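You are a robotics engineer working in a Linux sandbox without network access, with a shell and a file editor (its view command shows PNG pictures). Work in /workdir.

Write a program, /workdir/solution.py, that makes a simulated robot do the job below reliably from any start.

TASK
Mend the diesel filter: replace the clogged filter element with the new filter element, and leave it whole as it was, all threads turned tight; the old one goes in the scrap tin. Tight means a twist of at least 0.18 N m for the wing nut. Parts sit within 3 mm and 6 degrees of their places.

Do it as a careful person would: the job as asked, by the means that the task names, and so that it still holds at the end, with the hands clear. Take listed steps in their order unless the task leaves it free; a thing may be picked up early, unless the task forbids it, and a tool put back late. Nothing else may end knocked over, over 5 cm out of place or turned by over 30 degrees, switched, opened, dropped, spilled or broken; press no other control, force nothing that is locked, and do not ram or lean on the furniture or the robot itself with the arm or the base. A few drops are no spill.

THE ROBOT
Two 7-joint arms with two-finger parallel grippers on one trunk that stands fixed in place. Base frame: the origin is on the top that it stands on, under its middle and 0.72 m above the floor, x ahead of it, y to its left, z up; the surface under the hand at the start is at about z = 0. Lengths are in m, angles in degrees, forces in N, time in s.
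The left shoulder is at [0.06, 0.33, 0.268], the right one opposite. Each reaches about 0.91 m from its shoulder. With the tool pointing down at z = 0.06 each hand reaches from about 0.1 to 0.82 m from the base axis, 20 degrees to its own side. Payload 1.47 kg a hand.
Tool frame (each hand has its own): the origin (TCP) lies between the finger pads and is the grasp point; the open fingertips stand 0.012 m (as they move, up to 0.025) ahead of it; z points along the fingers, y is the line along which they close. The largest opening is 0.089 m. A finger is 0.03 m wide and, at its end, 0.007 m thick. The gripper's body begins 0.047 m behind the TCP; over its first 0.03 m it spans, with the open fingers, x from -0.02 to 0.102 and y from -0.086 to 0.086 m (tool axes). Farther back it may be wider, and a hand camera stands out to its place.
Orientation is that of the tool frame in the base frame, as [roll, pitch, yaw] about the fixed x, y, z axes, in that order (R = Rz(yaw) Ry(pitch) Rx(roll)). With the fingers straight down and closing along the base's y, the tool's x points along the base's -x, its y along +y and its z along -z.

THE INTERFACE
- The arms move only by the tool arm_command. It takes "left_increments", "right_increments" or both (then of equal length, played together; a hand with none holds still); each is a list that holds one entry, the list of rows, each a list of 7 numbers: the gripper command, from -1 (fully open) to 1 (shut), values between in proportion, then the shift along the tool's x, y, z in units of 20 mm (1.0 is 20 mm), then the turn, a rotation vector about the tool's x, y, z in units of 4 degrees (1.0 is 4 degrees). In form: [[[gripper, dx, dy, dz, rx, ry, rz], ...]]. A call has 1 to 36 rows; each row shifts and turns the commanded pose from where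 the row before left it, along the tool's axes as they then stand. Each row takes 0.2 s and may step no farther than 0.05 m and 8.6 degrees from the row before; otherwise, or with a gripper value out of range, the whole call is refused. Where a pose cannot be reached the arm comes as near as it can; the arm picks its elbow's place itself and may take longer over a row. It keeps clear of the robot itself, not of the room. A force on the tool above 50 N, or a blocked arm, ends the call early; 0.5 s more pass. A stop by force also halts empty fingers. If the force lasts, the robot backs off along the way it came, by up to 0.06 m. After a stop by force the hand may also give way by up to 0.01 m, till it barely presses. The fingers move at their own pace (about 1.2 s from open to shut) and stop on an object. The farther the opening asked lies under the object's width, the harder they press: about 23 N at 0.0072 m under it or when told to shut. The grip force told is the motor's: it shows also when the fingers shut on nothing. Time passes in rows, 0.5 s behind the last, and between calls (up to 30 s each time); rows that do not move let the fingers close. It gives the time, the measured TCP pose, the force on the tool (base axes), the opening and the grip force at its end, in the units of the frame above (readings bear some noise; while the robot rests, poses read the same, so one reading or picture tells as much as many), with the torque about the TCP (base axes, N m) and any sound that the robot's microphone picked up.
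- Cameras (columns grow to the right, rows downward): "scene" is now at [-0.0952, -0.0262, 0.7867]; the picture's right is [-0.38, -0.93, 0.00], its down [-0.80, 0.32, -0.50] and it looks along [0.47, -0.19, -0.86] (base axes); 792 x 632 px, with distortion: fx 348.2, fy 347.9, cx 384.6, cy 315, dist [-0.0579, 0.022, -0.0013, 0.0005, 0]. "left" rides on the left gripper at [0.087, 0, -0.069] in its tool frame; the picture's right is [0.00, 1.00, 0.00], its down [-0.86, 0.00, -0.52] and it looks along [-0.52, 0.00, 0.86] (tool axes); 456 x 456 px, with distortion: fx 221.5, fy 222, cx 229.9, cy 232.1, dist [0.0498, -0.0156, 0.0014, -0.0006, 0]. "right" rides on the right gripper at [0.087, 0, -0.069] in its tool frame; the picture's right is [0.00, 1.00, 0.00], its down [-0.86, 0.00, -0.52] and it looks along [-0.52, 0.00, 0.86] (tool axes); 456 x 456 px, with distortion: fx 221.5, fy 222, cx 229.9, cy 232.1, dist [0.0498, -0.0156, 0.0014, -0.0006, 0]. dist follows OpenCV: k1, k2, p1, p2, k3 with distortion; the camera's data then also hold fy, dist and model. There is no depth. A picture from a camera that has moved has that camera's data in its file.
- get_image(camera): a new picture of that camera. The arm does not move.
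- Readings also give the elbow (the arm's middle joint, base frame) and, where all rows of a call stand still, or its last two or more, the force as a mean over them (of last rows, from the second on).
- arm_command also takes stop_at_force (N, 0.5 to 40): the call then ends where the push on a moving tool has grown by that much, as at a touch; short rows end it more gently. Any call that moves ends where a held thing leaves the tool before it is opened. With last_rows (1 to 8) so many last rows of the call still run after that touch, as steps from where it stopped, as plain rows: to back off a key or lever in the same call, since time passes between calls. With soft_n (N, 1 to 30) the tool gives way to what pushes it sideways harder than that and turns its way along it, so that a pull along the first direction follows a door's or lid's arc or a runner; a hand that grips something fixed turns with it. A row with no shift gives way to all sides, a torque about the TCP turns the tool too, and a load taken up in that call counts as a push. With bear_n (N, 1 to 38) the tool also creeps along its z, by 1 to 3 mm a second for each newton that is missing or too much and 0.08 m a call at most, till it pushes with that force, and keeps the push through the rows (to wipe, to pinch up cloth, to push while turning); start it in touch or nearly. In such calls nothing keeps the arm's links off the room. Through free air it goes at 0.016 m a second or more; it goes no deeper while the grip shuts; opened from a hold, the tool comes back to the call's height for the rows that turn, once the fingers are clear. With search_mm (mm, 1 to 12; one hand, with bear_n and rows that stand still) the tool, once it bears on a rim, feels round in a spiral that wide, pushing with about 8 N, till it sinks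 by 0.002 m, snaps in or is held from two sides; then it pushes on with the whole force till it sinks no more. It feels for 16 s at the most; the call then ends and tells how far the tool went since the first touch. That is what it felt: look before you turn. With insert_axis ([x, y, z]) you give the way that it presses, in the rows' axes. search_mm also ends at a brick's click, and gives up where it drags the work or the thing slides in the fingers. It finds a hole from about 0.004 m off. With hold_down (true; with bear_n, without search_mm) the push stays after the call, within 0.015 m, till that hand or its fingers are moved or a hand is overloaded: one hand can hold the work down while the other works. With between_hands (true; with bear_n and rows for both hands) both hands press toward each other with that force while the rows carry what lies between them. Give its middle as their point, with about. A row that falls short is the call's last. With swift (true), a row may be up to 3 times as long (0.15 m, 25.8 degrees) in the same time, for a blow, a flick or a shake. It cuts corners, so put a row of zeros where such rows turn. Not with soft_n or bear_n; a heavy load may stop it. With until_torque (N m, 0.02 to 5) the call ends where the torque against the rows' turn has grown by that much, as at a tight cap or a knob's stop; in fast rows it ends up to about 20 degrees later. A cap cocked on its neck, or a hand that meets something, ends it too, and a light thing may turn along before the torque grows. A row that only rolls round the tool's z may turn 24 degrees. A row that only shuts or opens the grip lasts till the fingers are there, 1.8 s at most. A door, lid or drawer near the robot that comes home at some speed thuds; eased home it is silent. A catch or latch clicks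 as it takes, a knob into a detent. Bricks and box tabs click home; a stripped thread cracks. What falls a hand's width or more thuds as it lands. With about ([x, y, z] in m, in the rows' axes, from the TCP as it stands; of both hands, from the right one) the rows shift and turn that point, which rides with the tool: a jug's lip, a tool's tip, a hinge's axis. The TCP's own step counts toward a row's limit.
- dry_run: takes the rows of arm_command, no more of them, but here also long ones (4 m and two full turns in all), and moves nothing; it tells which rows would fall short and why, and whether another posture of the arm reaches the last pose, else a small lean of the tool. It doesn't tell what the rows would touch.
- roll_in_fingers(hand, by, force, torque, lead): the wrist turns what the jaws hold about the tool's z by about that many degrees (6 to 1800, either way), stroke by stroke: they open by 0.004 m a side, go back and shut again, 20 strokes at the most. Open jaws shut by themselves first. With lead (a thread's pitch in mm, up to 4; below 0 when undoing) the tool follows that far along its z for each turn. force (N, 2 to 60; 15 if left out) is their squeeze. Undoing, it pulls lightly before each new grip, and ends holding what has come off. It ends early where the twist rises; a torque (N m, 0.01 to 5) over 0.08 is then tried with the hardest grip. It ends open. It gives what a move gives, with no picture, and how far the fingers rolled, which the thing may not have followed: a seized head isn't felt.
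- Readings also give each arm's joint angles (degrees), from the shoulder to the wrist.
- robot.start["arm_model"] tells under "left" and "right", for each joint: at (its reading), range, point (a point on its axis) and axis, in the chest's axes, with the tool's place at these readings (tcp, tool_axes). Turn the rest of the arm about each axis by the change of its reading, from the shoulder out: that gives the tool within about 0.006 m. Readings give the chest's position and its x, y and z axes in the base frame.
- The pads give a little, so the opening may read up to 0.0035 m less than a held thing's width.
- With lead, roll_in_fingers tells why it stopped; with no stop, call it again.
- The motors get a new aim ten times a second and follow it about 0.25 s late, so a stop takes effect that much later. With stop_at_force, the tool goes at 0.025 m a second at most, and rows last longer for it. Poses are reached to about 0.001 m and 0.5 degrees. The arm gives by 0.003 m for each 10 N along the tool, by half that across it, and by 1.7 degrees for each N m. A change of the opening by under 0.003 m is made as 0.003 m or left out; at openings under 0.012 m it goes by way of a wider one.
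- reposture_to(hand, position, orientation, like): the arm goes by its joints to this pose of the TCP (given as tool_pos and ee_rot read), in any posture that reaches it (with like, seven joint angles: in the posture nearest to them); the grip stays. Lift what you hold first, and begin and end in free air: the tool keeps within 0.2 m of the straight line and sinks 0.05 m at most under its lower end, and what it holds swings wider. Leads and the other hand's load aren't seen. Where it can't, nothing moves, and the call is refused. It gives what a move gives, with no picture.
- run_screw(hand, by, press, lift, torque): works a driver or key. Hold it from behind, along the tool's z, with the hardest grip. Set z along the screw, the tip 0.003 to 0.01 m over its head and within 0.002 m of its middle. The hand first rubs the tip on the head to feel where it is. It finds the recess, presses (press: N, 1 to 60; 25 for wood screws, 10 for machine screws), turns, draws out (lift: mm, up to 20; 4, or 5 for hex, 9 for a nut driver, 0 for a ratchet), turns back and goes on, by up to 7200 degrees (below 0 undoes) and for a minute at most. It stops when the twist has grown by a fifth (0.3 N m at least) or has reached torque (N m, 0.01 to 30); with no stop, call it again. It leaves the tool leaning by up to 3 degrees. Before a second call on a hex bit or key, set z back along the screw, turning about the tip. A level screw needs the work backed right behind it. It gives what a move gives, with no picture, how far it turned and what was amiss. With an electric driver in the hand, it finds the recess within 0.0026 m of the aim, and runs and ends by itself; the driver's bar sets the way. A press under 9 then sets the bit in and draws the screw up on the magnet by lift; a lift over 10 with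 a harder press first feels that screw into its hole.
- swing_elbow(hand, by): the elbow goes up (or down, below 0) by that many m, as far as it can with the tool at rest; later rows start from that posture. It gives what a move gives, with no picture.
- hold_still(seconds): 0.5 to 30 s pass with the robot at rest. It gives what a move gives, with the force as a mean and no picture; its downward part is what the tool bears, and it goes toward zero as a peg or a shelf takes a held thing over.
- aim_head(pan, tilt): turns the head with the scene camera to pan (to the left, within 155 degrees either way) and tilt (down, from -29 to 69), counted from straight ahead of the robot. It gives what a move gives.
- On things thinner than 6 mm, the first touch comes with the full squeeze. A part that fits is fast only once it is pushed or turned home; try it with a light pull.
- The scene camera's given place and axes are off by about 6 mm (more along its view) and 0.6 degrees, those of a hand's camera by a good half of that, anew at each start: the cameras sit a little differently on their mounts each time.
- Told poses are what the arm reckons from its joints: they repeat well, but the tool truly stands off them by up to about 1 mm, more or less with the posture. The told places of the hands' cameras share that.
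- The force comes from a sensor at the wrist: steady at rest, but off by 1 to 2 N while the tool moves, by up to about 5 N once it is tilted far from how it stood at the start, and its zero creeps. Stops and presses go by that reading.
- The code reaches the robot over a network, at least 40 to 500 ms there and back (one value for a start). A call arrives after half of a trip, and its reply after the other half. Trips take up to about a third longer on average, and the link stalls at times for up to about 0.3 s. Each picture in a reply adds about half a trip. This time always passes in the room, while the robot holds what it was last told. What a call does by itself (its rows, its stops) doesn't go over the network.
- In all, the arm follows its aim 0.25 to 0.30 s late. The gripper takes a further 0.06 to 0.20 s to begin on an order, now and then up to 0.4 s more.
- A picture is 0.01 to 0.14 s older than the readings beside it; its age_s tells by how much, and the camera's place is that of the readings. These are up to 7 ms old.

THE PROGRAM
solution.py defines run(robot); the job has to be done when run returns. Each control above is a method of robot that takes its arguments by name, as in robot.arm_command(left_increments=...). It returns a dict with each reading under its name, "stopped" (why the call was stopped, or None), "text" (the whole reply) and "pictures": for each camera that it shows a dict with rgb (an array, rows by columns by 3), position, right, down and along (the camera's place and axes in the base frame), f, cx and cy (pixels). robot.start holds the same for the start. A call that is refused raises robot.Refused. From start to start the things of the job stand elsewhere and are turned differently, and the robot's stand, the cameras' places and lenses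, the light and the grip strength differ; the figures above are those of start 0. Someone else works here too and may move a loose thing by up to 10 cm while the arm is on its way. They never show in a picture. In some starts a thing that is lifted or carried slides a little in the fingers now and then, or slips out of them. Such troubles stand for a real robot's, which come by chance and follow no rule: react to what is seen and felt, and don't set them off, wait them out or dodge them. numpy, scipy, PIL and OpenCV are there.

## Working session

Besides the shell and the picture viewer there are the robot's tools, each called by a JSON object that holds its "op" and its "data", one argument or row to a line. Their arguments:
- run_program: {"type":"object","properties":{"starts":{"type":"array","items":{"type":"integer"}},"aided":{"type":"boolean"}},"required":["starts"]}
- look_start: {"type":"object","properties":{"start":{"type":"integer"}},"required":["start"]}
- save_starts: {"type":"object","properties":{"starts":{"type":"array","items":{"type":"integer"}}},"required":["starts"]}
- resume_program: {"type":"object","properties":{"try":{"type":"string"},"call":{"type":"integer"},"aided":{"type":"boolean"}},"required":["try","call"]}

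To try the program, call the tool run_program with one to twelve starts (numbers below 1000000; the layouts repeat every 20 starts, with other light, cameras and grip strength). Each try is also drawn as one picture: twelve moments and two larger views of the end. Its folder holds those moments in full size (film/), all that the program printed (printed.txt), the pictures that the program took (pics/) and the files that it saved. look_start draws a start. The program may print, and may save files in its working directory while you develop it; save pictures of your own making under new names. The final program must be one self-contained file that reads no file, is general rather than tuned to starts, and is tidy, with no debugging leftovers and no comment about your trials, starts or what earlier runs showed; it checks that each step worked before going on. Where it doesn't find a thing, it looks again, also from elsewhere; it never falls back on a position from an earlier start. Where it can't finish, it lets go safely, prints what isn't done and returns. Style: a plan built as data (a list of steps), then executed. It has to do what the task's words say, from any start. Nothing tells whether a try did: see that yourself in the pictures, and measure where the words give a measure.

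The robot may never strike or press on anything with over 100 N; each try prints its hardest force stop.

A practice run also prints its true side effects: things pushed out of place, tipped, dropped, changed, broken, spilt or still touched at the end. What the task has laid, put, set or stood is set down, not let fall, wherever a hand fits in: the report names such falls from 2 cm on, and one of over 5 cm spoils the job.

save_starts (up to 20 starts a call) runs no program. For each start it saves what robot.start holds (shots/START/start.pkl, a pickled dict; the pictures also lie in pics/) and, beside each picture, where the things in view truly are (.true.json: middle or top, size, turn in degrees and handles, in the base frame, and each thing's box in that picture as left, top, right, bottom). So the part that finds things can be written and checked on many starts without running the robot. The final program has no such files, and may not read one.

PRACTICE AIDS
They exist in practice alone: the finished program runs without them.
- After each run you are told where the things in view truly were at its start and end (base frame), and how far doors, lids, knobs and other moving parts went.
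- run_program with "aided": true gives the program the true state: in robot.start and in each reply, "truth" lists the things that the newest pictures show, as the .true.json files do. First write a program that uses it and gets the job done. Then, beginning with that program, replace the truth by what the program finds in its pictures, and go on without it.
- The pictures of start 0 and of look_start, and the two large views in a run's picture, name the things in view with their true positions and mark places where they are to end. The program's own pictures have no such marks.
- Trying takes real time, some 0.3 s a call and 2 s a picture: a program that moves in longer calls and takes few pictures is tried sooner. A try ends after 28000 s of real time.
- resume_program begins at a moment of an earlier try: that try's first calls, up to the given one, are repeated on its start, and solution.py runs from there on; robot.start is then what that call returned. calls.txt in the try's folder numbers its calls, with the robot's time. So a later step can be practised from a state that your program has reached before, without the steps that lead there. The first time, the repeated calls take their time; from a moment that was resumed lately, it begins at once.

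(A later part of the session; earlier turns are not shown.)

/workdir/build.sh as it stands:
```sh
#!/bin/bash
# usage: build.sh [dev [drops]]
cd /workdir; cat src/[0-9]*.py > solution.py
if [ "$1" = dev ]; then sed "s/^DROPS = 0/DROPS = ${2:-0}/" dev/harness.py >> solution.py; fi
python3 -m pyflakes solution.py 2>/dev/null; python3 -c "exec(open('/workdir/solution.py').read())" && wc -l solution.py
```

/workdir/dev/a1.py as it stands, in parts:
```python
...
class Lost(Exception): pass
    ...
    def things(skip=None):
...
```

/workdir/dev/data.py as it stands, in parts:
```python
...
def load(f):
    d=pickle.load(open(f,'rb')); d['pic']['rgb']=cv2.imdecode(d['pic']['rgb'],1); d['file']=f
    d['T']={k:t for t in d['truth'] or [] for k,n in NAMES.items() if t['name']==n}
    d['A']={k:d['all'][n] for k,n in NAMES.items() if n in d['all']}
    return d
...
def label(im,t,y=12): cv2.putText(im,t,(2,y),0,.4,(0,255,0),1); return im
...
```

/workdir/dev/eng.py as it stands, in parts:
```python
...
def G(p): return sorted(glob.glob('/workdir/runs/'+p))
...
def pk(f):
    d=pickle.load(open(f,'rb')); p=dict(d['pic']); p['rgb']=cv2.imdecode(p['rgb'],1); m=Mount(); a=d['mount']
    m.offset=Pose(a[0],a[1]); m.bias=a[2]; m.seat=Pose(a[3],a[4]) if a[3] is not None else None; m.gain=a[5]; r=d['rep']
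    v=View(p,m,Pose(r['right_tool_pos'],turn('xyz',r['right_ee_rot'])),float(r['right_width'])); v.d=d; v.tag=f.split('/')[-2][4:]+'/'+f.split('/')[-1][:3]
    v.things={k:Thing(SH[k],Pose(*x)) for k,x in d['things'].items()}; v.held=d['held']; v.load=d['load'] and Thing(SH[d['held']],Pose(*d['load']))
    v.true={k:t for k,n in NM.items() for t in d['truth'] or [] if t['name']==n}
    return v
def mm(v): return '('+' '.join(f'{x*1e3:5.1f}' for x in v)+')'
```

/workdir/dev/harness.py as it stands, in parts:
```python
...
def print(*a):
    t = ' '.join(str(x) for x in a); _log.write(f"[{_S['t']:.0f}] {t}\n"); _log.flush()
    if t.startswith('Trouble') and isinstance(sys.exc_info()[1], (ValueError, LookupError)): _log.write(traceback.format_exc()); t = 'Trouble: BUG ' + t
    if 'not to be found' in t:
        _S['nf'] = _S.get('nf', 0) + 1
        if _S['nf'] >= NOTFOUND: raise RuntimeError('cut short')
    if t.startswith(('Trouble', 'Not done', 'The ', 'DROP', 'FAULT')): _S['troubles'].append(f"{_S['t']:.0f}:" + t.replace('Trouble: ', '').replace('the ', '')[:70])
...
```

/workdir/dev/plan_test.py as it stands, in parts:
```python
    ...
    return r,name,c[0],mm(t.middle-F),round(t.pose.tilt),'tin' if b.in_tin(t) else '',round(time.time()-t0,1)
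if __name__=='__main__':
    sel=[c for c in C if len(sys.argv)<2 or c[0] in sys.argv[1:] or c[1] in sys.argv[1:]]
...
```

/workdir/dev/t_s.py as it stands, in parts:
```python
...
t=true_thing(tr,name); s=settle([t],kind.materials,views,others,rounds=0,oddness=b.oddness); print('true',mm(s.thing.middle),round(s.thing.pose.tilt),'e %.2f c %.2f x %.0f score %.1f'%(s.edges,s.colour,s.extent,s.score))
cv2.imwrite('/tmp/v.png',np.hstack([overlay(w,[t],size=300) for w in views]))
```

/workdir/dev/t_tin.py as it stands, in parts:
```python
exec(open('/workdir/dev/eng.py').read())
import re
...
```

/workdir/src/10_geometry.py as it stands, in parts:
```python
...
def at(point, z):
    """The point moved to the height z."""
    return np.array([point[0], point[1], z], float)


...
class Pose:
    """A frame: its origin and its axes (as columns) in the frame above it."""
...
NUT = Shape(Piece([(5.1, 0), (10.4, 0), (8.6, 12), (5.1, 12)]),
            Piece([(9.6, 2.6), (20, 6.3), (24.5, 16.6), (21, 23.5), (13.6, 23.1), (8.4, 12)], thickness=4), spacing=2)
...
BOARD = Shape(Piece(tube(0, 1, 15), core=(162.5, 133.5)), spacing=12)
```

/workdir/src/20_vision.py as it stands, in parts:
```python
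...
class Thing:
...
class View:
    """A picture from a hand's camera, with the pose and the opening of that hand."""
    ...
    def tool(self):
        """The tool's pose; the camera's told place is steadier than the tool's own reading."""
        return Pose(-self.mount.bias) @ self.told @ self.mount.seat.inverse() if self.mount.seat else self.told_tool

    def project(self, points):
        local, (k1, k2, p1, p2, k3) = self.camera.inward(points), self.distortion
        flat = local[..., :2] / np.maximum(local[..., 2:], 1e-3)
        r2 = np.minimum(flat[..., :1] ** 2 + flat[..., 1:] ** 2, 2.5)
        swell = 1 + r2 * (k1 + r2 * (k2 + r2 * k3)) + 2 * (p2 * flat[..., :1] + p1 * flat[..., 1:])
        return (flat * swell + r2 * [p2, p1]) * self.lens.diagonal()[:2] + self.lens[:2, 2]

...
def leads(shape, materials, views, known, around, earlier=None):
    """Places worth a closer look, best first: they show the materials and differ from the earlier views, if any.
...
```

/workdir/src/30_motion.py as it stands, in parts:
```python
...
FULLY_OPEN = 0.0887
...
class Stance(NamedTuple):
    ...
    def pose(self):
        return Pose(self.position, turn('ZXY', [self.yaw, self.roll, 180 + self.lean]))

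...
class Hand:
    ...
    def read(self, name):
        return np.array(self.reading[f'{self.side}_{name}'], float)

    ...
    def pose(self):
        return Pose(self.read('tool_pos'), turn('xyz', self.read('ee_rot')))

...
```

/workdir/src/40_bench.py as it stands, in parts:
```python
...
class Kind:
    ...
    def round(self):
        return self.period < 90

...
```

```bash
cd /workdir && ls runs/031_start385 runs/031_start385/pics | head -40; ls runs/031_start385/pics | wc -l; cat runs/031_start385/printed.txt | tail -30; cat dev/eng.py; cat dev/harness.py; cat res.sh
```

```text
runs/031_start385:
calls.txt
film
film.png
pics
printed.txt
solution.py

runs/031_start385/pics:
000_left.json
000_left.png
000_right.json
000_right.png
000_scene.json
000_scene.png
003_right.json
003_right.png
007_right.json
007_right.png
010_right.json
010_right.png
014_right.json
014_right.png
017_right.json
017_right.png
020_right.json
020_right.png
023_right.json
023_right.png
028_right.json
028_right.png
031_right.json
031_right.png
035_right.json
035_right.png
039_right.json
039_right.png
045_right.json
045_right.png
050_right.json
1168
Trouble: the wing nut is not where it was
Trouble: the wing nut is not to be found
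Trouble: the wing nut is not to be found
Trouble: the right arm did not get there: out of reach
Trouble: the wing nut is not to be found
Trouble: the wing nut is not to be found
Trouble: the wing nut is not to be found
Trouble: the right arm did not get there: out of reach
Trouble: the right arm did not get there: out of reach
Trouble: the wing nut is not to be found
Not done: start the wing nut on its thread; tighten the wing nut; check the work
import os; os.environ['OMP_NUM_THREADS']=os.environ['OPENBLAS_NUM_THREADS']='1'
import sys,glob,pickle,os,time; sys.path.insert(0,'/workdir/dev')
from data import load,crop,label,sheet,tag
for _f in sorted(glob.glob('/workdir/src/[0-9]*.py')): exec(compile(open(_f).read(),_f,'exec'))
np.set_printoptions(legacy='1.25',suppress=True,linewidth=160)
BA=pickle.load(open('/workdir/dev/ba.pkl','rb'))
SH=dict(nut=NUT,washer=WASHER,cover=COVER,plate=PLATE,old=ELEMENT,new=ELEMENT,body=BODY,tin=TIN,board=BOARD)
def ba_mount(run):
    m=Mount(); x=BA[run]; m.offset=Pose(x[:3],Rotation.from_rotvec(x[3:]).as_matrix()); return m
def view_of(f,mount=None):
    d=load(f); r=d['rep']
    v=View(d['pic'],mount or ba_mount(f.split('/')[-2]),Pose(r['right_tool_pos'],Rotation.from_euler('xyz',r['right_ee_rot'],degrees=True).as_matrix()),float(r['right_width'])); v.d=d; v.tag=tag(f); return v
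def true_thing(t,n):
    R=turn('z',t['yaw']); return Thing(SH[n],Pose(np.array(t['centre'])-R@(SH[n].height/2*UP),R))
def overlay(v,things,c=None,half=None,size=450,others=(),text=''):
    c=things[0].middle if c is None else c; half=half or things[0].shape.reach*1.25
    uv=v.project(c); s=v.lens[0,0]*half/v.camera.inward(c)[2]; k=size/2/s; M=np.array([[k,0,size/2-k*uv[0]],[0,k,size/2-k*uv[1]]])
    im=cv2.warpAffine(v.rgb,M,(size,size),flags=cv2.INTER_CUBIC)[:,:,::-1].copy()
    for t in things:
        st=v.trace(t,[o for o in [*things,*others] if o is not t]); px,n,l=v.draw(t.pose,*st)
        for p in px@M[:,:2].T+M[:,2]: cv2.circle(im,(int(p[0]*8),int(p[1]*8)),8,(0,255,0),-1,cv2.LINE_AA,3)
    return label(label(im,getattr(v,'tag','')),text,26)
def G(p): return sorted(glob.glob('/workdir/runs/'+p))
def cal_mount(run):
    a=pickle.load(open('/workdir/dev/mounts.pkl','rb'))[run]; m=Mount(); m.offset=Pose(a[0],a[1]); m.bias=a[2]; m.seat=Pose(a[3],a[4]); m.gain=a[5] if len(a)>5 else np.ones(3); return m
MAT=dict(nut=('steel',),washer=('copper',),cover=('paint',),plate=('brass',),old=('soot',),new=('paper','steel'),tin=('steel',),body=('steel',))
cv2.setNumThreads(1)
NM=dict(nut='wing nut',washer='copper washer',cover='filter cover',plate='pressure plate',old='clogged filter element',new='new filter element',tin='scrap tin',body='filter body')
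def pk(f):
    d=pickle.load(open(f,'rb')); p=dict(d['pic']); p['rgb']=cv2.imdecode(p['rgb'],1); m=Mount(); a=d['mount']
    m.offset=Pose(a[0],a[1]); m.bias=a[2]; m.seat=Pose(a[3],a[4]) if a[3] is not None else None; m.gain=a[5]; r=d['rep']
    v=View(p,m,Pose(r['right_tool_pos'],turn('xyz',r['right_ee_rot'])),float(r['right_width'])); v.d=d; v.tag=f.split('/')[-2][4:]+'/'+f.split('/')[-1][:3]
    v.things={k:Thing(SH[k],Pose(*x)) for k,x in d['things'].items()}; v.held=d['held']; v.load=d['load'] and Thing(SH[d['held']],Pose(*d['load']))
    v.true={k:t for k,n in NM.items() for t in d['truth'] or [] if t['name']==n}
    return v
def mm(v): return '('+' '.join(f'{x*1e3:5.1f}' for x in v)+')'


# ---------------------------------------------------------------- DEV HARNESS
import sys, builtins, pickle, traceback, time as _time
DROPS = 0
NOTFOUND = 1
_log = None; _T = {}; _S = dict(t=0, n=0, step='', troubles=[], job=None, hist=[])
_NM = dict(nut='wing nut', washer='copper washer', cover='filter cover', plate='pressure plate', old='clogged filter element', new='new filter element', tin='scrap tin', body='filter body')
def print(*a):
    t = ' '.join(str(x) for x in a); _log.write(f"[{_S['t']:.0f}] {t}\n"); _log.flush()
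    if t.startswith('Trouble') and isinstance(sys.exc_info()[1], (ValueError, LookupError)): _log.write(traceback.format_exc()); t = 'Trouble: BUG ' + t
    if 'not to be found' in t:
        _S['nf'] = _S.get('nf', 0) + 1
        if _S['nf'] >= NOTFOUND: raise RuntimeError('cut short')
    if t.startswith(('Trouble', 'Not done', 'The ', 'DROP', 'FAULT')): _S['troubles'].append(f"{_S['t']:.0f}:" + t.replace('Trouble: ', '').replace('the ', '')[:70])
def _mm(v): return '(' + ' '.join(f'{x * 1e3:.1f}' for x in v) + ')'
def _err(name, thing):
    t = _T.get(_NM[name])
    return f" | true d={_mm(thing.middle - t['centre'])} tilt {t['tilt']}" if t else ''
def _pk(things): return {k: (t.pose.origin, t.pose.axes) for k, t in things.items()}
class _Robot:
    def __init__(self, r): self.r, self.start, self.Refused = r, r.start, r.Refused
    def __getattr__(self, name):
        def call(**kw):
            _S['calls'] = _S.get('calls', 0) + 1
            rep = getattr(self.r, name)(**kw); _S['t'] = rep.get('time_s', _S['t'])
            for t in rep.get('truth') or []: _T[t['name']] = t
            if 'right_force' in rep: _S['fz'] = _S.get('fz', [])[-5:] + [rep['right_force'][2]]
            if name == 'dry_run':
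                if 'fall short' in rep['text']: print('  dry', rep['text'][:140].replace('\n', ' '))
            elif name == 'get_image':
                j = _S['job']; pic = dict(rep['pictures'][kw['camera']]); pic['rgb'] = cv2.imencode('.png', np.asarray(pic['rgb']))[1]
                m = j.hand.mount
                pickle.dump(dict(pic=pic, truth=rep.get('truth'), all=dict(_T), rep={k: v for k, v in j.hand.reading.items() if k not in ('pictures', 'truth')}, things=_pk(j.bench.things), held=j.held,
                                 load=j.load and _pk(dict(l=j.load))['l'], board=j.bench.board and _pk(dict(l=j.bench.board))['l'], mount=(m.offset.origin, m.offset.axes, m.bias, m.seat and m.seat.origin, m.seat and m.seat.axes, m.gain)),
                            open(f"{_S['n']:03d}_{_S['step']}.pk", 'wb')); _S['n'] += 1
            else:
                x = [l for l in rep['text'].split('\n') if not l.startswith(('left_', 'right_', 'time_s', 'chest', 'head', 'left joints', 'right joints', 'stops so', 'truth'))]
                if x: print('  #%d' % _S['calls'], ' | '.join(x).replace('the force on the tool changed by as much as was asked', 'TOUCH').split('; the commanded')[0][:170], rep['right_tool_pos'], rep['right_force'], 'w', rep['right_width'])
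            return rep
        return call
_judged = []
_settle = settle
def settle(*a, **k):
    s = _settle(*a, **k); _judged.append(s); return s
def _wrap(cls, name, after=None, before=None):
    f = getattr(cls, name)
    def g(self, *a, **k):
        if before: before(self, *a, **k)
        r = f(self, *a, **k)
        if after: after(self, r, *a, **k)
        return r
    setattr(cls, name, g)
def _sg(name, s): return f"{name} e={s.edges:.2f} c={s.colour:.2f} x={s.extent:.0f} at {_mm(s.thing.middle)} tilt {s.thing.pose.tilt:.0f}" + _err(name, s.thing)
def _st(s): return f"{_mm(s.position)} y{s.yaw:.0f} l{s.lean:.0f} w{s.opening * 1e3:.0f}"
_wrap(Job, 'sighted', lambda j, r, name, *a: print(f"  sighted p{_S['n'] - 1}", r, _sg(name, _judged[-1])))
_wrap(Job, 'inspect', lambda j, r, name, place, *a, **k: print(f"  inspect p{_S['n'] - 1}", r, _mm(place), _sg(name, _judged[-1])))
_wrap(Job, 'grasp', lambda j, r, name, g: print('  grasped', name, _st(j.hand.aim), 'w', j.width), lambda j, name, g: print(' grasp', name, _st(g)))
_wrap(Job, 'set_down', None, lambda j, g, **k: print(' set_down', j.held, _st(g)))
_wrap(Job, 'thread_holds', lambda j, r: print('  thread', r, _mm(j.hand.aim.position), 'tare', j.tare, 'pulls', _S['fz'][-4:]))
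def _rel(j):
    a, b = _T.get(_NM[j.held]), _T.get(_NM['body'])
    return _mm((np.array(a['centre']) - b['centre'])[:2]) if a and b else ''
_wrap(Job, 'line_up', lambda j, r, off: print(f"  line_up p{_S['n'] - 1}", _mm(off), 'load', _mm(j.load.pose.origin), 'firm/slid e %.2f %.2f' % (_judged[-2].edges, _judged[-1].edges), 'slid-firm', _mm(_judged[-1].thing.middle - _judged[-2].thing.middle), 'tilt %.0f' % _judged[-1].thing.pose.tilt, 'true off stud', _rel(j), 'aim-meas', _mm(j.hand.aim.position - j.hand.pose.origin)))
def _gap(h): return _mm(h.pose.origin - h.aim.position) + ' ' + str(Rotation.from_matrix(h.pose.axes @ h.aim.pose.axes.T).as_rotvec(degrees=True).round(2))
_wrap(Hand, 'reckon', None, lambda h: print('    reckon', _gap(h), _st(h.aim), h.read('joint angles').astype(int)))
_wrap(Job, 'twist', lambda j, r, yaw, **k: print('    twist', round(yaw), r, _gap(j.hand), j.hand.read('force'), j.hand.read('torque')[2], 'body', _T.get('filter body', {}).get('centre')))
_wrap(Hand, 'feel_down', lambda h, r, *a: print('    felt %.1f' % (r * 1e3), _gap(h), h.read('force')))
_wrap(Job, 'drag', lambda j, r, name: print('  drag', r, _T.get(_NM[name], {}).get('centre')), lambda j, name: print(' DRAG', name))
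_wrap(Job, 'slide_on', lambda j, r: print('  slide_on', r))
_wrap(Job, 'find_filter', lambda j, r: print('  filter', [round(s.edges, 2) for s in _judged], _mm(j.bench.stud_top), _err('body', j.bench.things['body'])))
_wrap(Job, 'measure', lambda j, r: print('  measured', _mm(j.bench.stud_top), _err('body', j.bench.things['body']), 'nut', round(heading(j.bench.things['nut'].pose.axes[:, 0])), 'mount', _mm(j.hand.mount.offset.origin), j.hand.mount.gain.round(2)))
_wrap(Job, 'places', lambda j, r, name, *a: print('  places', name, [_mm(p[0][:2]) for p in r], _T.get(_NM[name], {}).get('centre')))
_wrap(Hand, 'reposture', lambda h, r, *a: print('   -> ', h.read('joint angles')), lambda h, g: print('  REPOSTURE', h.read('joint angles'), _st(g)))
def _begin(j, action, *a):
    _S['job'] = j; _S['step'] = '_'.join([action.__name__.replace('g', 'x') if action.__name__ == 'g' else action.__name__, *a]); print('STEP', _S['step'], 'call', _S.get('calls'), 'cpu %.0f' % _time.process_time())
_wrap(Job, 'attempt', None, _begin)
_travel = Job.travel
def _dropping(j, goal):
    rng = _S['rng']
    if j.load and _S['drops'] > 0 and length((goal.position - j.hand.aim.position)[:2]) > 0.05 and rng.random() < 0.3:
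        _S['drops'] -= 1; h = j.hand; a, b, c = j.route(h.aim, goal.but(opening=0), j.load); h.move(a); path = a.toward(b, 0.025); k = int(rng.integers(len(path)))
        print('DROP', j.held, k, len(path)); h.follow(path[:k] + [s.but(opening=min(j.width + 0.03, FULLY_OPEN)) for s in path[k:k + 3]]); h.set_jaws(0); j.check_load()
    _travel(j, goal)
Job.travel = _dropping
_confirm = Job.confirm
def _faulty(j, name, view, *a):
    if DROPS and name == 'tin' and not _S.get('tin') and _S['rng'].random() < 0.25:
        _S['tin'] = 1; print('FAULT tin'); j.bench.things['tin'] = j.bench.things['tin'].nudged([0.05, 0.04, 0, 0, 0, 0])
    _confirm(j, name, view, *a)
Job.confirm = _faulty
_wrap(Job, 'regroup', lambda j, r: print('  regrouped; truth', {k: (_T[n]['centre'], _T[n]['tilt']) for k, n in _NM.items() if n in _T and k not in j.bench.things}))
_run = run
def run(robot):
    global _log
    _log = open('log.txt', 'w'); cv2.setNumThreads(1)
    _S['rng'] = np.random.default_rng(int(abs(sum(robot.start['right_tool_pos']) * 1e4 + np.asarray(robot.start.get('pictures', {}).get('right', {}).get('rgb', 0)).sum()))); _S['drops'] = DROPS
    for t in robot.start.get('truth') or []: _T[t['name']] = t
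    try: _run(_Robot(robot))
    except Exception: print('CRASH', traceback.format_exc()); _S['troubles'].append('CRASH ' + traceback.format_exc()[-200:])
    builtins.print(' | '.join(_S['troubles']), 't=%.0f' % _S['t'])
#!/bin/bash
# res.sh run pk step count [prep-lambda-body]
cd /workdir; ./build.sh dev; echo "R_RUN, R_PK, R_STEP, R_COUNT = '$1', $2, '$3', $4
def R_PREP(j): ${5:-pass}" >> solution.py; cat dev/resume.py >> solution.py
```

```bash
cd /workdir && ls runs/031_start385/pics | grep png | tr '\n' ' '; echo; sed -n 405,470p runs/031_start385/calls.txt | cut -c1-170; cat runs/031_start385/pics/$(ls runs/031_start385/pics | grep json | tail -1)
```

```text
000_left.png 000_right.png 000_scene.png 003_right.png 007_right.png 010_right.png 014_right.png 017_right.png 020_right.png 023_right.png 028_right.png 031_right.png 035_right.png 039_right.png 045_right.png 050_right.png 054_right.png 065_right.png 069_right.png 074_right.png 080_right.png 085_right.png 089_right.png 094_right.png 097_right.png 1001_right.png 1005_right.png 1010_right.png 1014_right.png 1018_right.png 1029_right.png 102_right.png 1031_right.png 1033_right.png 1045_right.png 1047_right.png 1049_right.png 1061_right.png 1065_right.png 1069_right.png 1080_right.png 1082_right.png 1084_right.png 108_right.png 1098_right.png 1105_right.png 1107_right.png 1119_right.png 1123_right.png 1127_right.png 112_right.png 1134_right.png 1137_right.png 1140_right.png 1143_right.png 1147_right.png 1151_right.png 1155_right.png 1159_right.png 1161_right.png 1163_right.png 1168_right.png 1172_right.png 1176_right.png 117_right.png 1181_right.png 1185_right.png 1189_right.png 1200_right.png 1202_right.png 1204_right.png 1217_right.png 1220_right.png 1222_right.png 1234_right.png 1236_right.png 1238_right.png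 123_right.png 1242_right.png 1245_right.png 1248_right.png 1252_right.png 1254_right.png 1256_right.png 1268_right.png 1270_right.png 1272_right.png 127_right.png 1289_right.png 1292_right.png 1295_right.png 1298_right.png 1302_right.png 1306_right.png 1310_right.png 1315_right.png 1317_right.png 1319_right.png 1323_right.png 1327_right.png 132_right.png 1331_right.png 1336_right.png 1340_right.png 1344_right.png 1358_right.png 1360_right.png 1362_right.png 1371_right.png 1373_right.png 1375_right.png 1388_right.png 138_right.png 1392_right.png 1396_right.png 1400_right.png 1404_right.png 1407_right.png 1411_right.png 1413_right.png 1415_right.png 1427_right.png 142_right.png 1433_right.png 1435_right.png 1447_right.png 1451_right.png 1455_right.png 1460_right.png 1464_right.png 1468_right.png 146_right.png 1473_right.png 1475_right.png 1477_right.png 1481_right.png 1485_right.png 1489_right.png 1494_right.png 1498_right.png 1502_right.png 1515_right.png 1517_right.png 1519_right.png 1528_right.png 152_right.png 1530_right.png 1532_right.png 1544_right.png 1548_right.png 1552_right.png 1556_right.png 1558_right.png 1560_right.png 156_right.png 1573_right.png 1575_right.png 1577_right.png 1589_right.png 1593_right.png 1600_right.png 1607_right.png 1610_right.png 1613_right.png 1616_right.png 1620_right.png 1624_right.png 1628_right.png 1632_right.png 1634_right.png 1636_right.png 1640_right.png 1644_right.png 1648_right.png 164_right.png 1654_right.png 1658_right.png 1662_right.png 1672_right.png 1674_right.png 1676_right.png 1689_right.png 1691_right.png 1693_right.png 169_right.png 1703_right.png 1705_right.png 1707_right.png 1710_right.png 1713_right.png 1716_right.png 1720_right.png 1722_right.png 1724_right.png 1736_right.png 1738_right.png 173_right.png 1740_right.png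 1752_right.png 1756_right.png 1761_right.png 1766_right.png 1770_right.png 1774_right.png 1778_right.png 1780_right.png 1782_right.png 1786_right.png 178_right.png 1790_right.png 1794_right.png 1799_right.png 1803_right.png 1807_right.png 1817_right.png 1819_right.png 181_right.png 1821_right.png 1833_right.png 1835_right.png 1837_right.png 1847_right.png 1849_right.png 184_right.png 1851_right.png 1855_right.png 1857_right.png 1859_right.png 1872_right.png 1874_right.png 1876_right.png 187_right.png 1888_right.png 1892_right.png 1896_right.png 1905_right.png 1908_right.png 1911_right.png 1914_right.png 1918_right.png 1922_right.png 1926_right.png 1930_right.png 1932_right.png 1934_right.png 1938_right.png 1942_right.png 1946_right.png 194_right.png 1951_right.png 1956_right.png 1960_right.png 1970_right.png 1972_right.png 1974_right.png 1986_right.png 1988_right.png 1990_right.png 2002_right.png 2006_right.png 2013_right.png 2018_right.png 2047_right.png 2051_right.png 2055_right.png 2068_right.png 2070_right.png 2072_right.png 2076_right.png 2080_right.png 2084_right.png 2088_right.png 2091_right.png 2093_right.png 2097_right.png 2101_right.png 2105_right.png 2110_right.png 2114_right.png 2118_right.png 2128_right.png 2130_right.png 2132_right.png 2145_right.png 2151_right.png 2153_right.png 2165_right.png 2169_right.png 2173_right.png 2183_right.png 2185_right.png 2187_right.png 2199_right.png 2203_right.png 2207_right.png 2221_right.png 2223_right.png 2225_right.png 2234_right.png 2237_right.png 2240_right.png 2243_right.png 2247_right.png 2251_right.png 2255_right.png 2259_right.png 2261_right.png 2263_right.png 2267_right.png 2271_right.png 2275_right.png 2280_right.png 2284_right.png 2288_right.png 2298_right.png 2300_right.png 2302_right.png 2315_right.png 2317_right.png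 2319_right.png 2332_right.png 2336_right.png 2343_right.png 2347_right.png 2350_right.png 2353_right.png 2357_right.png 2359_right.png 2361_right.png 2373_right.png 2379_right.png 2382_right.png 2400_right.png 2403_right.png 2406_right.png 2409_right.png 2413_right.png 2417_right.png 2421_right.png 2426_right.png 2428_right.png 2430_right.png 2434_right.png 2438_right.png 2442_right.png 2448_right.png 2452_right.png 2456_right.png 2466_right.png 2468_right.png 2470_right.png 2483_right.png 2485_right.png 2487_right.png 2499_right.png 2503_right.png 2510_right.png 2514_right.png 2517_right.png 251_right.png 2520_right.png 2524_right.png 2526_right.png 2528_right.png 2541_right.png 2543_right.png 2545_right.png 2562_right.png 2565_right.png 2568_right.png 2571_right.png 2575_right.png 2579_right.png 2583_right.png 2587_right.png 2589_right.png 258_right.png 2591_right.png 2596_right.png 2600_right.png 2604_right.png 2609_right.png 2613_right.png 2617_right.png 2630_right.png 2632_right.png 2634_right.png 2643_right.png 2645_right.png 2647_right.png 2659_right.png 2663_right.png 2667_right.png 2671_right.png 2674_right.png 2677_right.png 2681_right.png 2683_right.png 2685_right.png 2697_right.png 269_right.png 2703_right.png 2705_right.png 2718_right.png 2720_right.png 2722_right.png 2726_right.png 2730_right.png 2734_right.png 2738_right.png 2740_right.png 2742_right.png 2747_right.png 2751_right.png 2755_right.png 2760_right.png 2764_right.png 2768_right.png 276_right.png 2781_right.png 2783_right.png 2785_right.png 2794_right.png 2796_right.png 2798_right.png 2810_right.png 2814_right.png 2818_right.png 2822_right.png 2824_right.png 2826_right.png 2839_right.png 2841_right.png 2843_right.png 2856_right.png 2858_right.png 2860_right.png 287_right.png 294_right.png 305_right.png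 312_right.png 316_right.png 320_right.png 325_right.png 334_right.png 344_right.png 349_right.png 353_right.png 359_right.png 362_right.png 367_right.png 377_right.png 383_right.png 386_right.png 392_right.png 396_right.png 401_right.png 410_right.png 416_right.png 419_right.png 424_right.png 433_right.png 439_right.png 442_right.png 447_right.png 455_right.png 462_right.png 470_right.png 474_right.png 478_right.png 482_right.png 486_right.png 489_right.png 492_right.png 496_right.png 500_right.png 504_right.png 508_right.png 510_right.png 512_right.png 517_right.png 521_right.png 525_right.png 530_right.png 534_right.png 538_right.png 550_right.png 552_right.png 554_right.png 567_right.png 569_right.png 571_right.png 584_right.png 586_right.png 589_right.png 592_right.png 595_right.png 598_right.png 602_right.png 604_right.png 606_right.png 619_right.png 626_right.png 628_right.png 639_right.png 641_right.png 643_right.png 647_right.png 651_right.png 655_right.png 661_right.png 665_right.png 669_right.png 673_right.png 675_right.png 677_right.png 682_right.png 686_right.png 690_right.png 695_right.png 699_right.png 703_right.png 714_right.png 716_right.png 718_right.png 732_right.png 735_right.png 737_right.png 750_right.png 752_right.png 754_right.png 757_right.png 759_right.png 761_right.png 773_right.png 776_right.png 778_right.png 787_right.png 789_right.png 791_right.png 798_right.png 801_right.png 804_right.png 807_right.png 811_right.png 815_right.png 819_right.png 824_right.png 826_right.png 828_right.png 832_right.png 836_right.png 840_right.png 845_right.png 849_right.png 853_right.png 864_right.png 866_right.png 868_right.png 881_right.png 883_right.png 885_right.png 897_right.png 901_right.png 905_right.png 909_right.png 912_right.png 916_right.png 927_right.png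 929_right.png 931_right.png 943_right.png 945_right.png 947_right.png 959_right.png 963_right.png 967_right.png 972_right.png 976_right.png 980_right.png 989_right.png 991_right.png 993_right.png 997_right.png 
405 642.3 s get_image
406 643.9 s arm_command
407 648.0 s arm_command
408 649.2 s arm_command
409 650.0 s arm_command
410 650.8 s arm_command
411 652.3 s arm_command
412 653.1 s arm_command
413 653.2 s get_image
414 654.0 s dry_run
415 654.1 s dry_run
416 654.9 s arm_command
417 659.1 s arm_command
418 660.6 s arm_command
419 660.7 s get_image
420 663.5 s hold_still
421 666.1 s arm_command
422 666.2 s dry_run
423 668.0 s arm_command
424 668.1 s dry_run
425 671.2 s arm_command
426 672.1 s arm_command
427 672.2 s get_image
428 673.1 s arm_command
429 674.3 s arm_command
430 675.3 s arm_command
431 675.4 s get_image
432 676.2 s arm_command
433 677.4 s arm_command
434 678.2 s arm_command
435 678.3 s get_image
436 687.9 s dry_run
437 688.7 s arm_command
438 693.9 s arm_command
439 694.0 s get_image
440 694.1 s dry_run
441 695.9 s arm_command
442 695.9 s get_image
443 696.0 s dry_run
444 699.1 s arm_command
445 699.1 s get_image
446 699.2 s dry_run
447 702.3 s arm_command
448 702.3 s get_image
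449 704.0 s dry_run
450 709.2 s arm_command
451 710.0 s arm_command
452 710.1 s get_image
453 710.9 s arm_command
454 712.1 s arm_command
455 712.9 s arm_command
456 713.2 s get_image
457 714.0 s arm_command
458 715.2 s arm_command
459 716.0 s arm_command
460 716.1 s get_image
461 723.2 s dry_run
462 724.0 s arm_command
463 726.4 s arm_command
464 726.5 s get_image
465 728.0 s arm_command
466 728.0 s get_image
467 729.4 s arm_command
468 729.5 s get_image
469 753.2 s dry_run
470 755.0 s arm_command
{"position": [0.0476, 0.0032, 0.2814], "right": [-0.0008, 1.0, -0.0019], "down": [0.8547, 0.0016, 0.5192], "along": [0.5193, -0.0012, -0.8547], "f": 221.5, "cx": 229.9, "cy": 232.1, "fy": 222.0, "dist": [0.0498, -0.0156, 0.0014, -0.0006, 0], "model": "radial", "age_s": 0.035}
```

```bash
cd /workdir && ls runs/032_start385/*.pk | xargs -n1 basename | tr '\n' ' '; cat > dev/t_385.py <<'EOF'
exec(open('/workdir/dev/eng.py').read())
import json
R='/workdir/runs/031_start385'
calls=[int(l.split()[0]) for l in open(R+'/calls.txt') if 'get_image' in l]
pics=sorted([f for f in glob.glob(R+'/pics/*_right.png') if not f.split('/')[-1].startswith('000')],key=lambda f:int(f.split('/')[-1].split('_')[0]))
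print(len(calls),len(pics))
ref=pk(G('032_start385/*fit_washer.pk')[-1])
def cv(call):
    f=pics[calls.index(call)]; p=json.load(open(f[:-3]+'json')); p['rgb']=cv2.imread(f)[:,:,::-1].copy()
    v=View(p,ref.mount,Pose(),FULLY_OPEN); v.tag=str(call); return v
board=Thing(BOARD,Pose(*ref.d['board']))
if __name__=='__main__':
    print(calls[:30]); print([c for c in calls if 400<c<600])
    print({k:mm(t.middle) for k,t in ref.things.items()}, mm(board.middle), board.pose.yaw)
    st=[cv(c) for c in calls[1:5]]; now=[cv(c) for c in (439,442,445,448)]
    ims=[]
    for v in st+now:
        im=v.rgb[:,:,::-1].copy(); u=v.project(np.array([0.453,0.034,0.025])); cv2.circle(im,tuple(np.rint(u).astype(int)),22,(0,255,0),1); ims.append(label(im,v.tag))
    cv2.imwrite('/tmp/v.png',np.vstack([np.hstack(ims[:4]),np.hstack(ims[4:])]))
EOF
python3 dev/t_385.py
```

```text
000_find_filter.pk 001_measure.pk 002_measure.pk 003_measure.pk 004_measure.pk 005_measure.pk 006_measure.pk 007_measure.pk 008_measure.pk 009_measure.pk 010_measure.pk 011_locate_tin.pk 012_locate_tin.pk 013_locate_tin.pk 014_locate_tin.pk 015_locate_tin.pk 016_locate_tin.pk 017_locate_tin.pk 018_locate_tin.pk 019_locate_tin.pk 020_locate_tin.pk 021_locate_tin.pk 022_locate_tin.pk 023_locate_tin.pk 024_locate_tin.pk 025_locate_tin.pk 026_locate_new.pk 027_locate_new.pk 028_locate_new.pk 029_steady_tin.pk 030_steady_tin.pk 031_steady_tin.pk 032_steady_tin.pk 033_steady_tin.pk 034_take_stock.pk 035_take_stock.pk 036_take_stock.pk 037_take_stock.pk 038_clear_nut.pk 039_clear_nut.pk 040_clear_washer.pk 041_clear_washer.pk 042_clear_cover.pk 043_clear_cover.pk 044_clear_plate.pk 045_clear_plate.pk 046_scrap_old.pk 047_scrap_old.pk 048_scrap_old.pk 049_scrap_old.pk 050_scrap_old.pk 051_scrap_old.pk 052_scrap_old.pk 053_scrap_old.pk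 054_fit_new.pk 055_fit_new.pk 056_fit_new.pk 057_fit_new.pk 058_fit_plate.pk 059_fit_plate.pk 060_fit_plate.pk 061_fit_plate.pk 062_fit_cover.pk 063_fit_cover.pk 064_fit_cover.pk 065_fit_cover.pk 066_fit_washer.pk 067_fit_washer.pk 068_fit_washer.pk 069_fit_washer.pk 070_fit_nut.pk 071_fit_nut.pk 072_fit_nut.pk 073_tighten.pk 074_tighten.pk 075_check.pk 076_check.pk 077_check.pk 581 581
[3, 6, 9, 12, 15, 17, 20, 24, 27, 30, 34, 39, 43, 47, 55, 59, 63, 68, 72, 76, 80, 83, 87, 92, 96, 100, 105, 109, 113, 118]
[405, 413, 419, 427, 431, 435, 439, 442, 445, 448, 452, 456, 460, 464, 466, 468, 472, 476, 480, 485, 489, 493, 504, 506, 508, 521, 523, 525, 538, 540, 542, 545, 548, 551, 555, 557, 559, 572, 578, 580, 591, 593, 595, 599]
{'body': '(350.7  90.4  84.0)', 'nut': '(453.3 110.8  26.8)', 'tin': '(228.0 -66.4  32.5)', 'old': '(228.3 -66.4  54.5)', 'new': '(350.7  90.4  70.0)', 'plate': '(350.7  90.4 112.0)', 'cover': '(350.7  90.4 105.0)', 'washer': '(350.7  90.4 142.5)'} (350.9  15.5   7.5) 89.8698217761393
```

View /tmp/v.png

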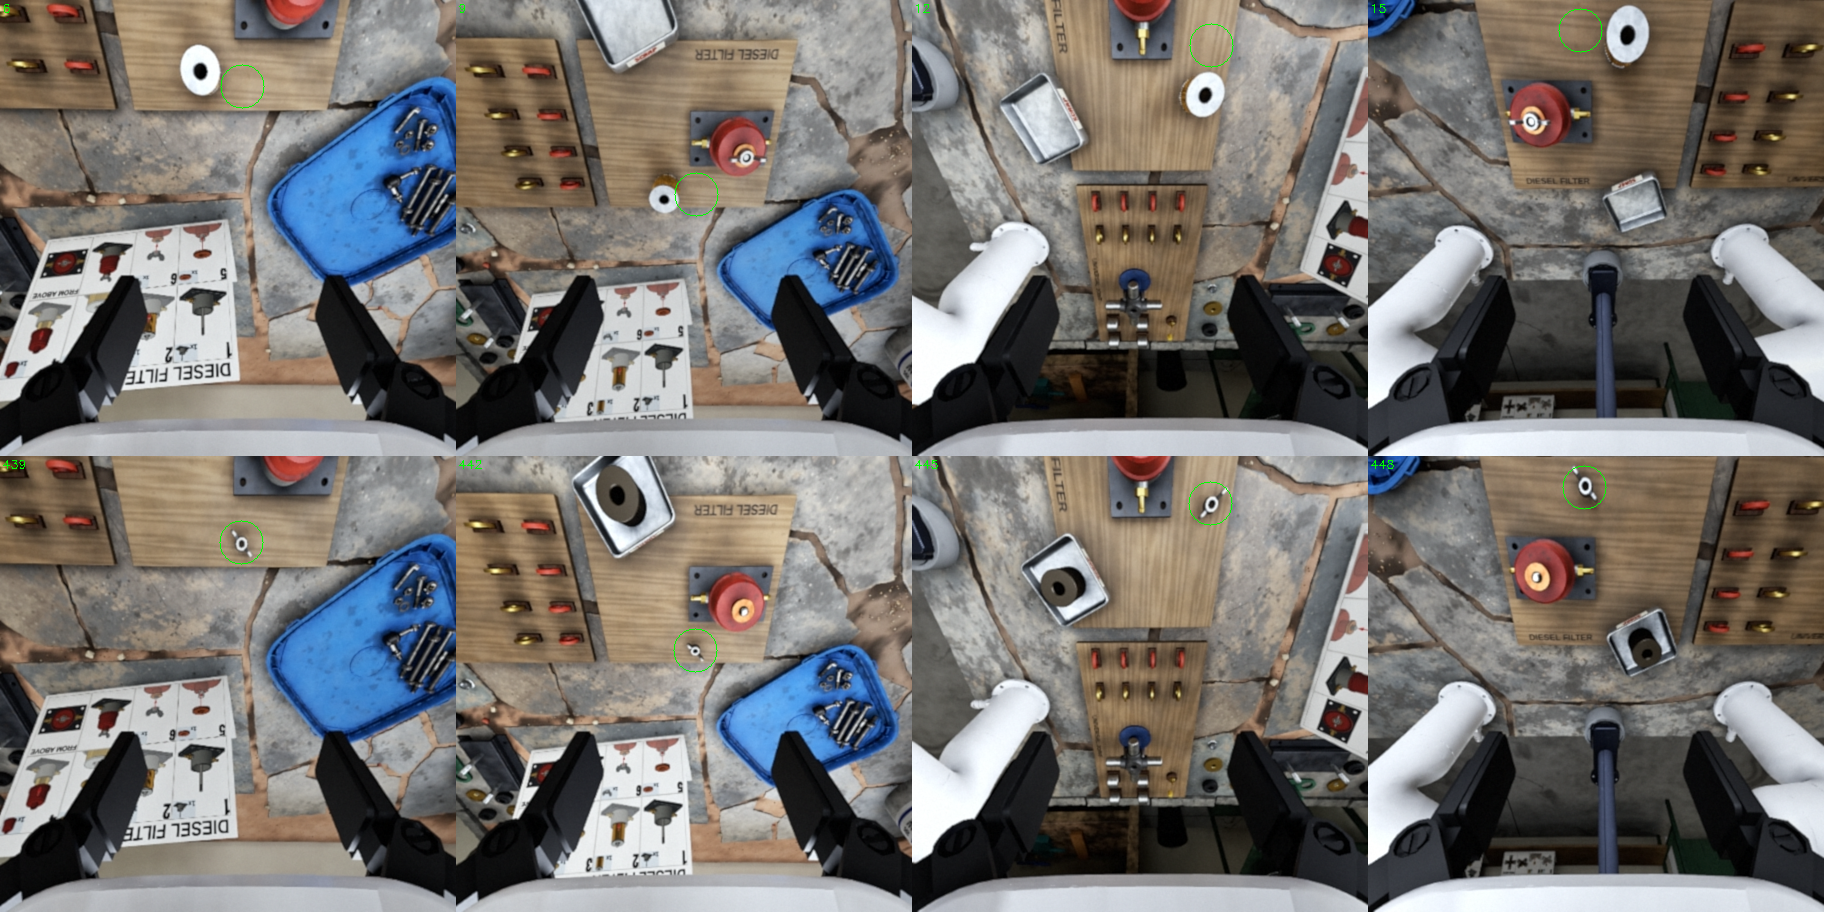

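```bash
cd /workdir && cat > dev/t_385b.py <<'EOF'
__name__='x'
exec(open('/workdir/dev/t_385.py').read())
print(calls[25:45])
for c in calls[26:42]: print(c, mm(cv(c).tool.origin), round(cv(c).tool.yaw))
for c in calls:
    if 418<c<600: print(c, mm(cv(c).tool.origin), round(cv(c).tool.yaw))
EOF
python3 dev/t_385b.py
```

```text
581 581
[100, 105, 109, 113, 118, 122, 126, 131, 134, 142, 146, 150, 154, 157, 160, 163, 169, 219, 226, 236]
105 (151.6   5.6 211.3) 180
109 (241.4 -65.0 211.0) 180
113 (150.9 -134.6 210.7) 180
118 (391.3 -94.7 210.6) -45
122 (377.3  18.7 211.2) -45
126 (491.2   4.2 210.6) -45
131 (230.9 -45.1  94.3) 116
134 (228.8 -43.9  63.0) 117
142 (196.9   4.6 210.7) -180
146 (287.0 -65.5 210.9) -180
150 (196.8 -134.7 211.6) -180
154 (551.3  15.5 379.8) -180
157 (371.4  14.7 380.4) 180
160 (351.5 -109.7 380.0) 90
163 (291.8  14.8 380.0) 0
169 (350.7  90.5 206.2) 90
419 (453.0 109.9  75.5) 46
427 (482.8  39.6 211.5) 0
431 (392.6 109.3 210.5) 0
435 (482.1 179.4 210.9) 0
439 (551.1  15.5 380.1) -180
442 (371.1  14.9 380.4) 180
445 (351.0 -109.9 380.6) 90
448 (291.5  15.7 379.8) 0
452 (224.3  -4.6 211.5) -180
456 (313.9 -74.2 210.9) -180
460 (224.1 -144.2 211.4) -180
464 (321.1 160.9 260.8) -180
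466 (411.0  89.8 262.2) 180
468 (321.0  20.6 260.5) 180
472 (135.8   1.1 211.3) 180
476 (226.0 -68.3 210.8) -180
480 (135.9 -138.0 211.5) 180
485 (157.2 -35.7 210.7) 180
489 (248.2 -105.9 211.4) 180
493 (158.0 -176.3 211.4) -180
504 ( 65.9 -79.6 283.4) -45
506 ( 51.3  33.1 283.2) -45
508 (164.7  19.1 281.5) -45
521 (154.3  55.4 293.4) 90
523 ( 84.5 -34.4 292.5) 90
525 ( 13.5  55.9 293.0) 90
538 (622.2  12.0 284.4) 90
540 (551.5 -78.1 284.3) 90
542 (481.2  12.1 285.3) 90
545 (451.1 163.5 360.0) -50
548 (250.8 -184.5 359.8) 30
551 (451.1 -283.8 360.7) 120
555 ( 16.3  58.5 270.7) -180
557 (106.9 -12.0 271.3) 180
559 ( 16.0 -82.1 271.3) 180
572 (624.5   4.1 285.6) 90
578 (553.5 -86.2 287.0) 90
580 (484.5   3.9 286.6) 90
591 (597.9 -45.3 296.9) -180
593 (686.8 -114.3 296.2) 180
595 (597.4 -184.2 296.9) 180
599 (482.6  39.2 210.4) 0
```

```bash
cd /workdir && cat > dev/t_385b.py <<'EOF'
__name__='x'
exec(open('/workdir/dev/t_385.py').read())
st=[cv(c) for c in (154,157,160,163)]; now=[cv(c) for c in (439,442,445,448)]
then=pk(G('032_start385/038*.pk')[0]).things
known={k:t for k,t in ref.things.items() if k!='nut'}
f=lambda d:[t for k,t in d.items() if k not in('body','tin')]
around=at(board.middle,0.008+0.45*NUT.height)
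p,h=leads(NUT,('steel',),now,f(known),around,(st,f(then)))
for a,b in zip(p[:10],h): print(mm(a),round(b,3))
print()
p,h=leads(NUT,('steel',),now,list(known.values()),around)
for a,b in zip(p[:10],h): print(mm(a),round(b,3))
ims=[label(v.rgb[:,:,::-1].copy(),v.tag) for v in st+now]
cv2.imwrite('/tmp/v.png',np.vstack([np.hstack(ims[:4]),np.hstack(ims[4:])]))
EOF
python3 dev/t_385b.py
```

```text
581 581
(254.0 -76.0  18.6) 0.302
(188.0 -100.0  18.6) 0.209
(456.0  34.0  18.6) 0.133

( 34.0 -12.0  18.6) 0.153
( 24.0  30.0  18.6) 0.147
(670.0 -40.0  18.6) 0.144
(536.0 174.0  18.6) 0.079
(612.0  94.0  18.6) 0.053
(612.0 336.0  18.6) 0.049
```

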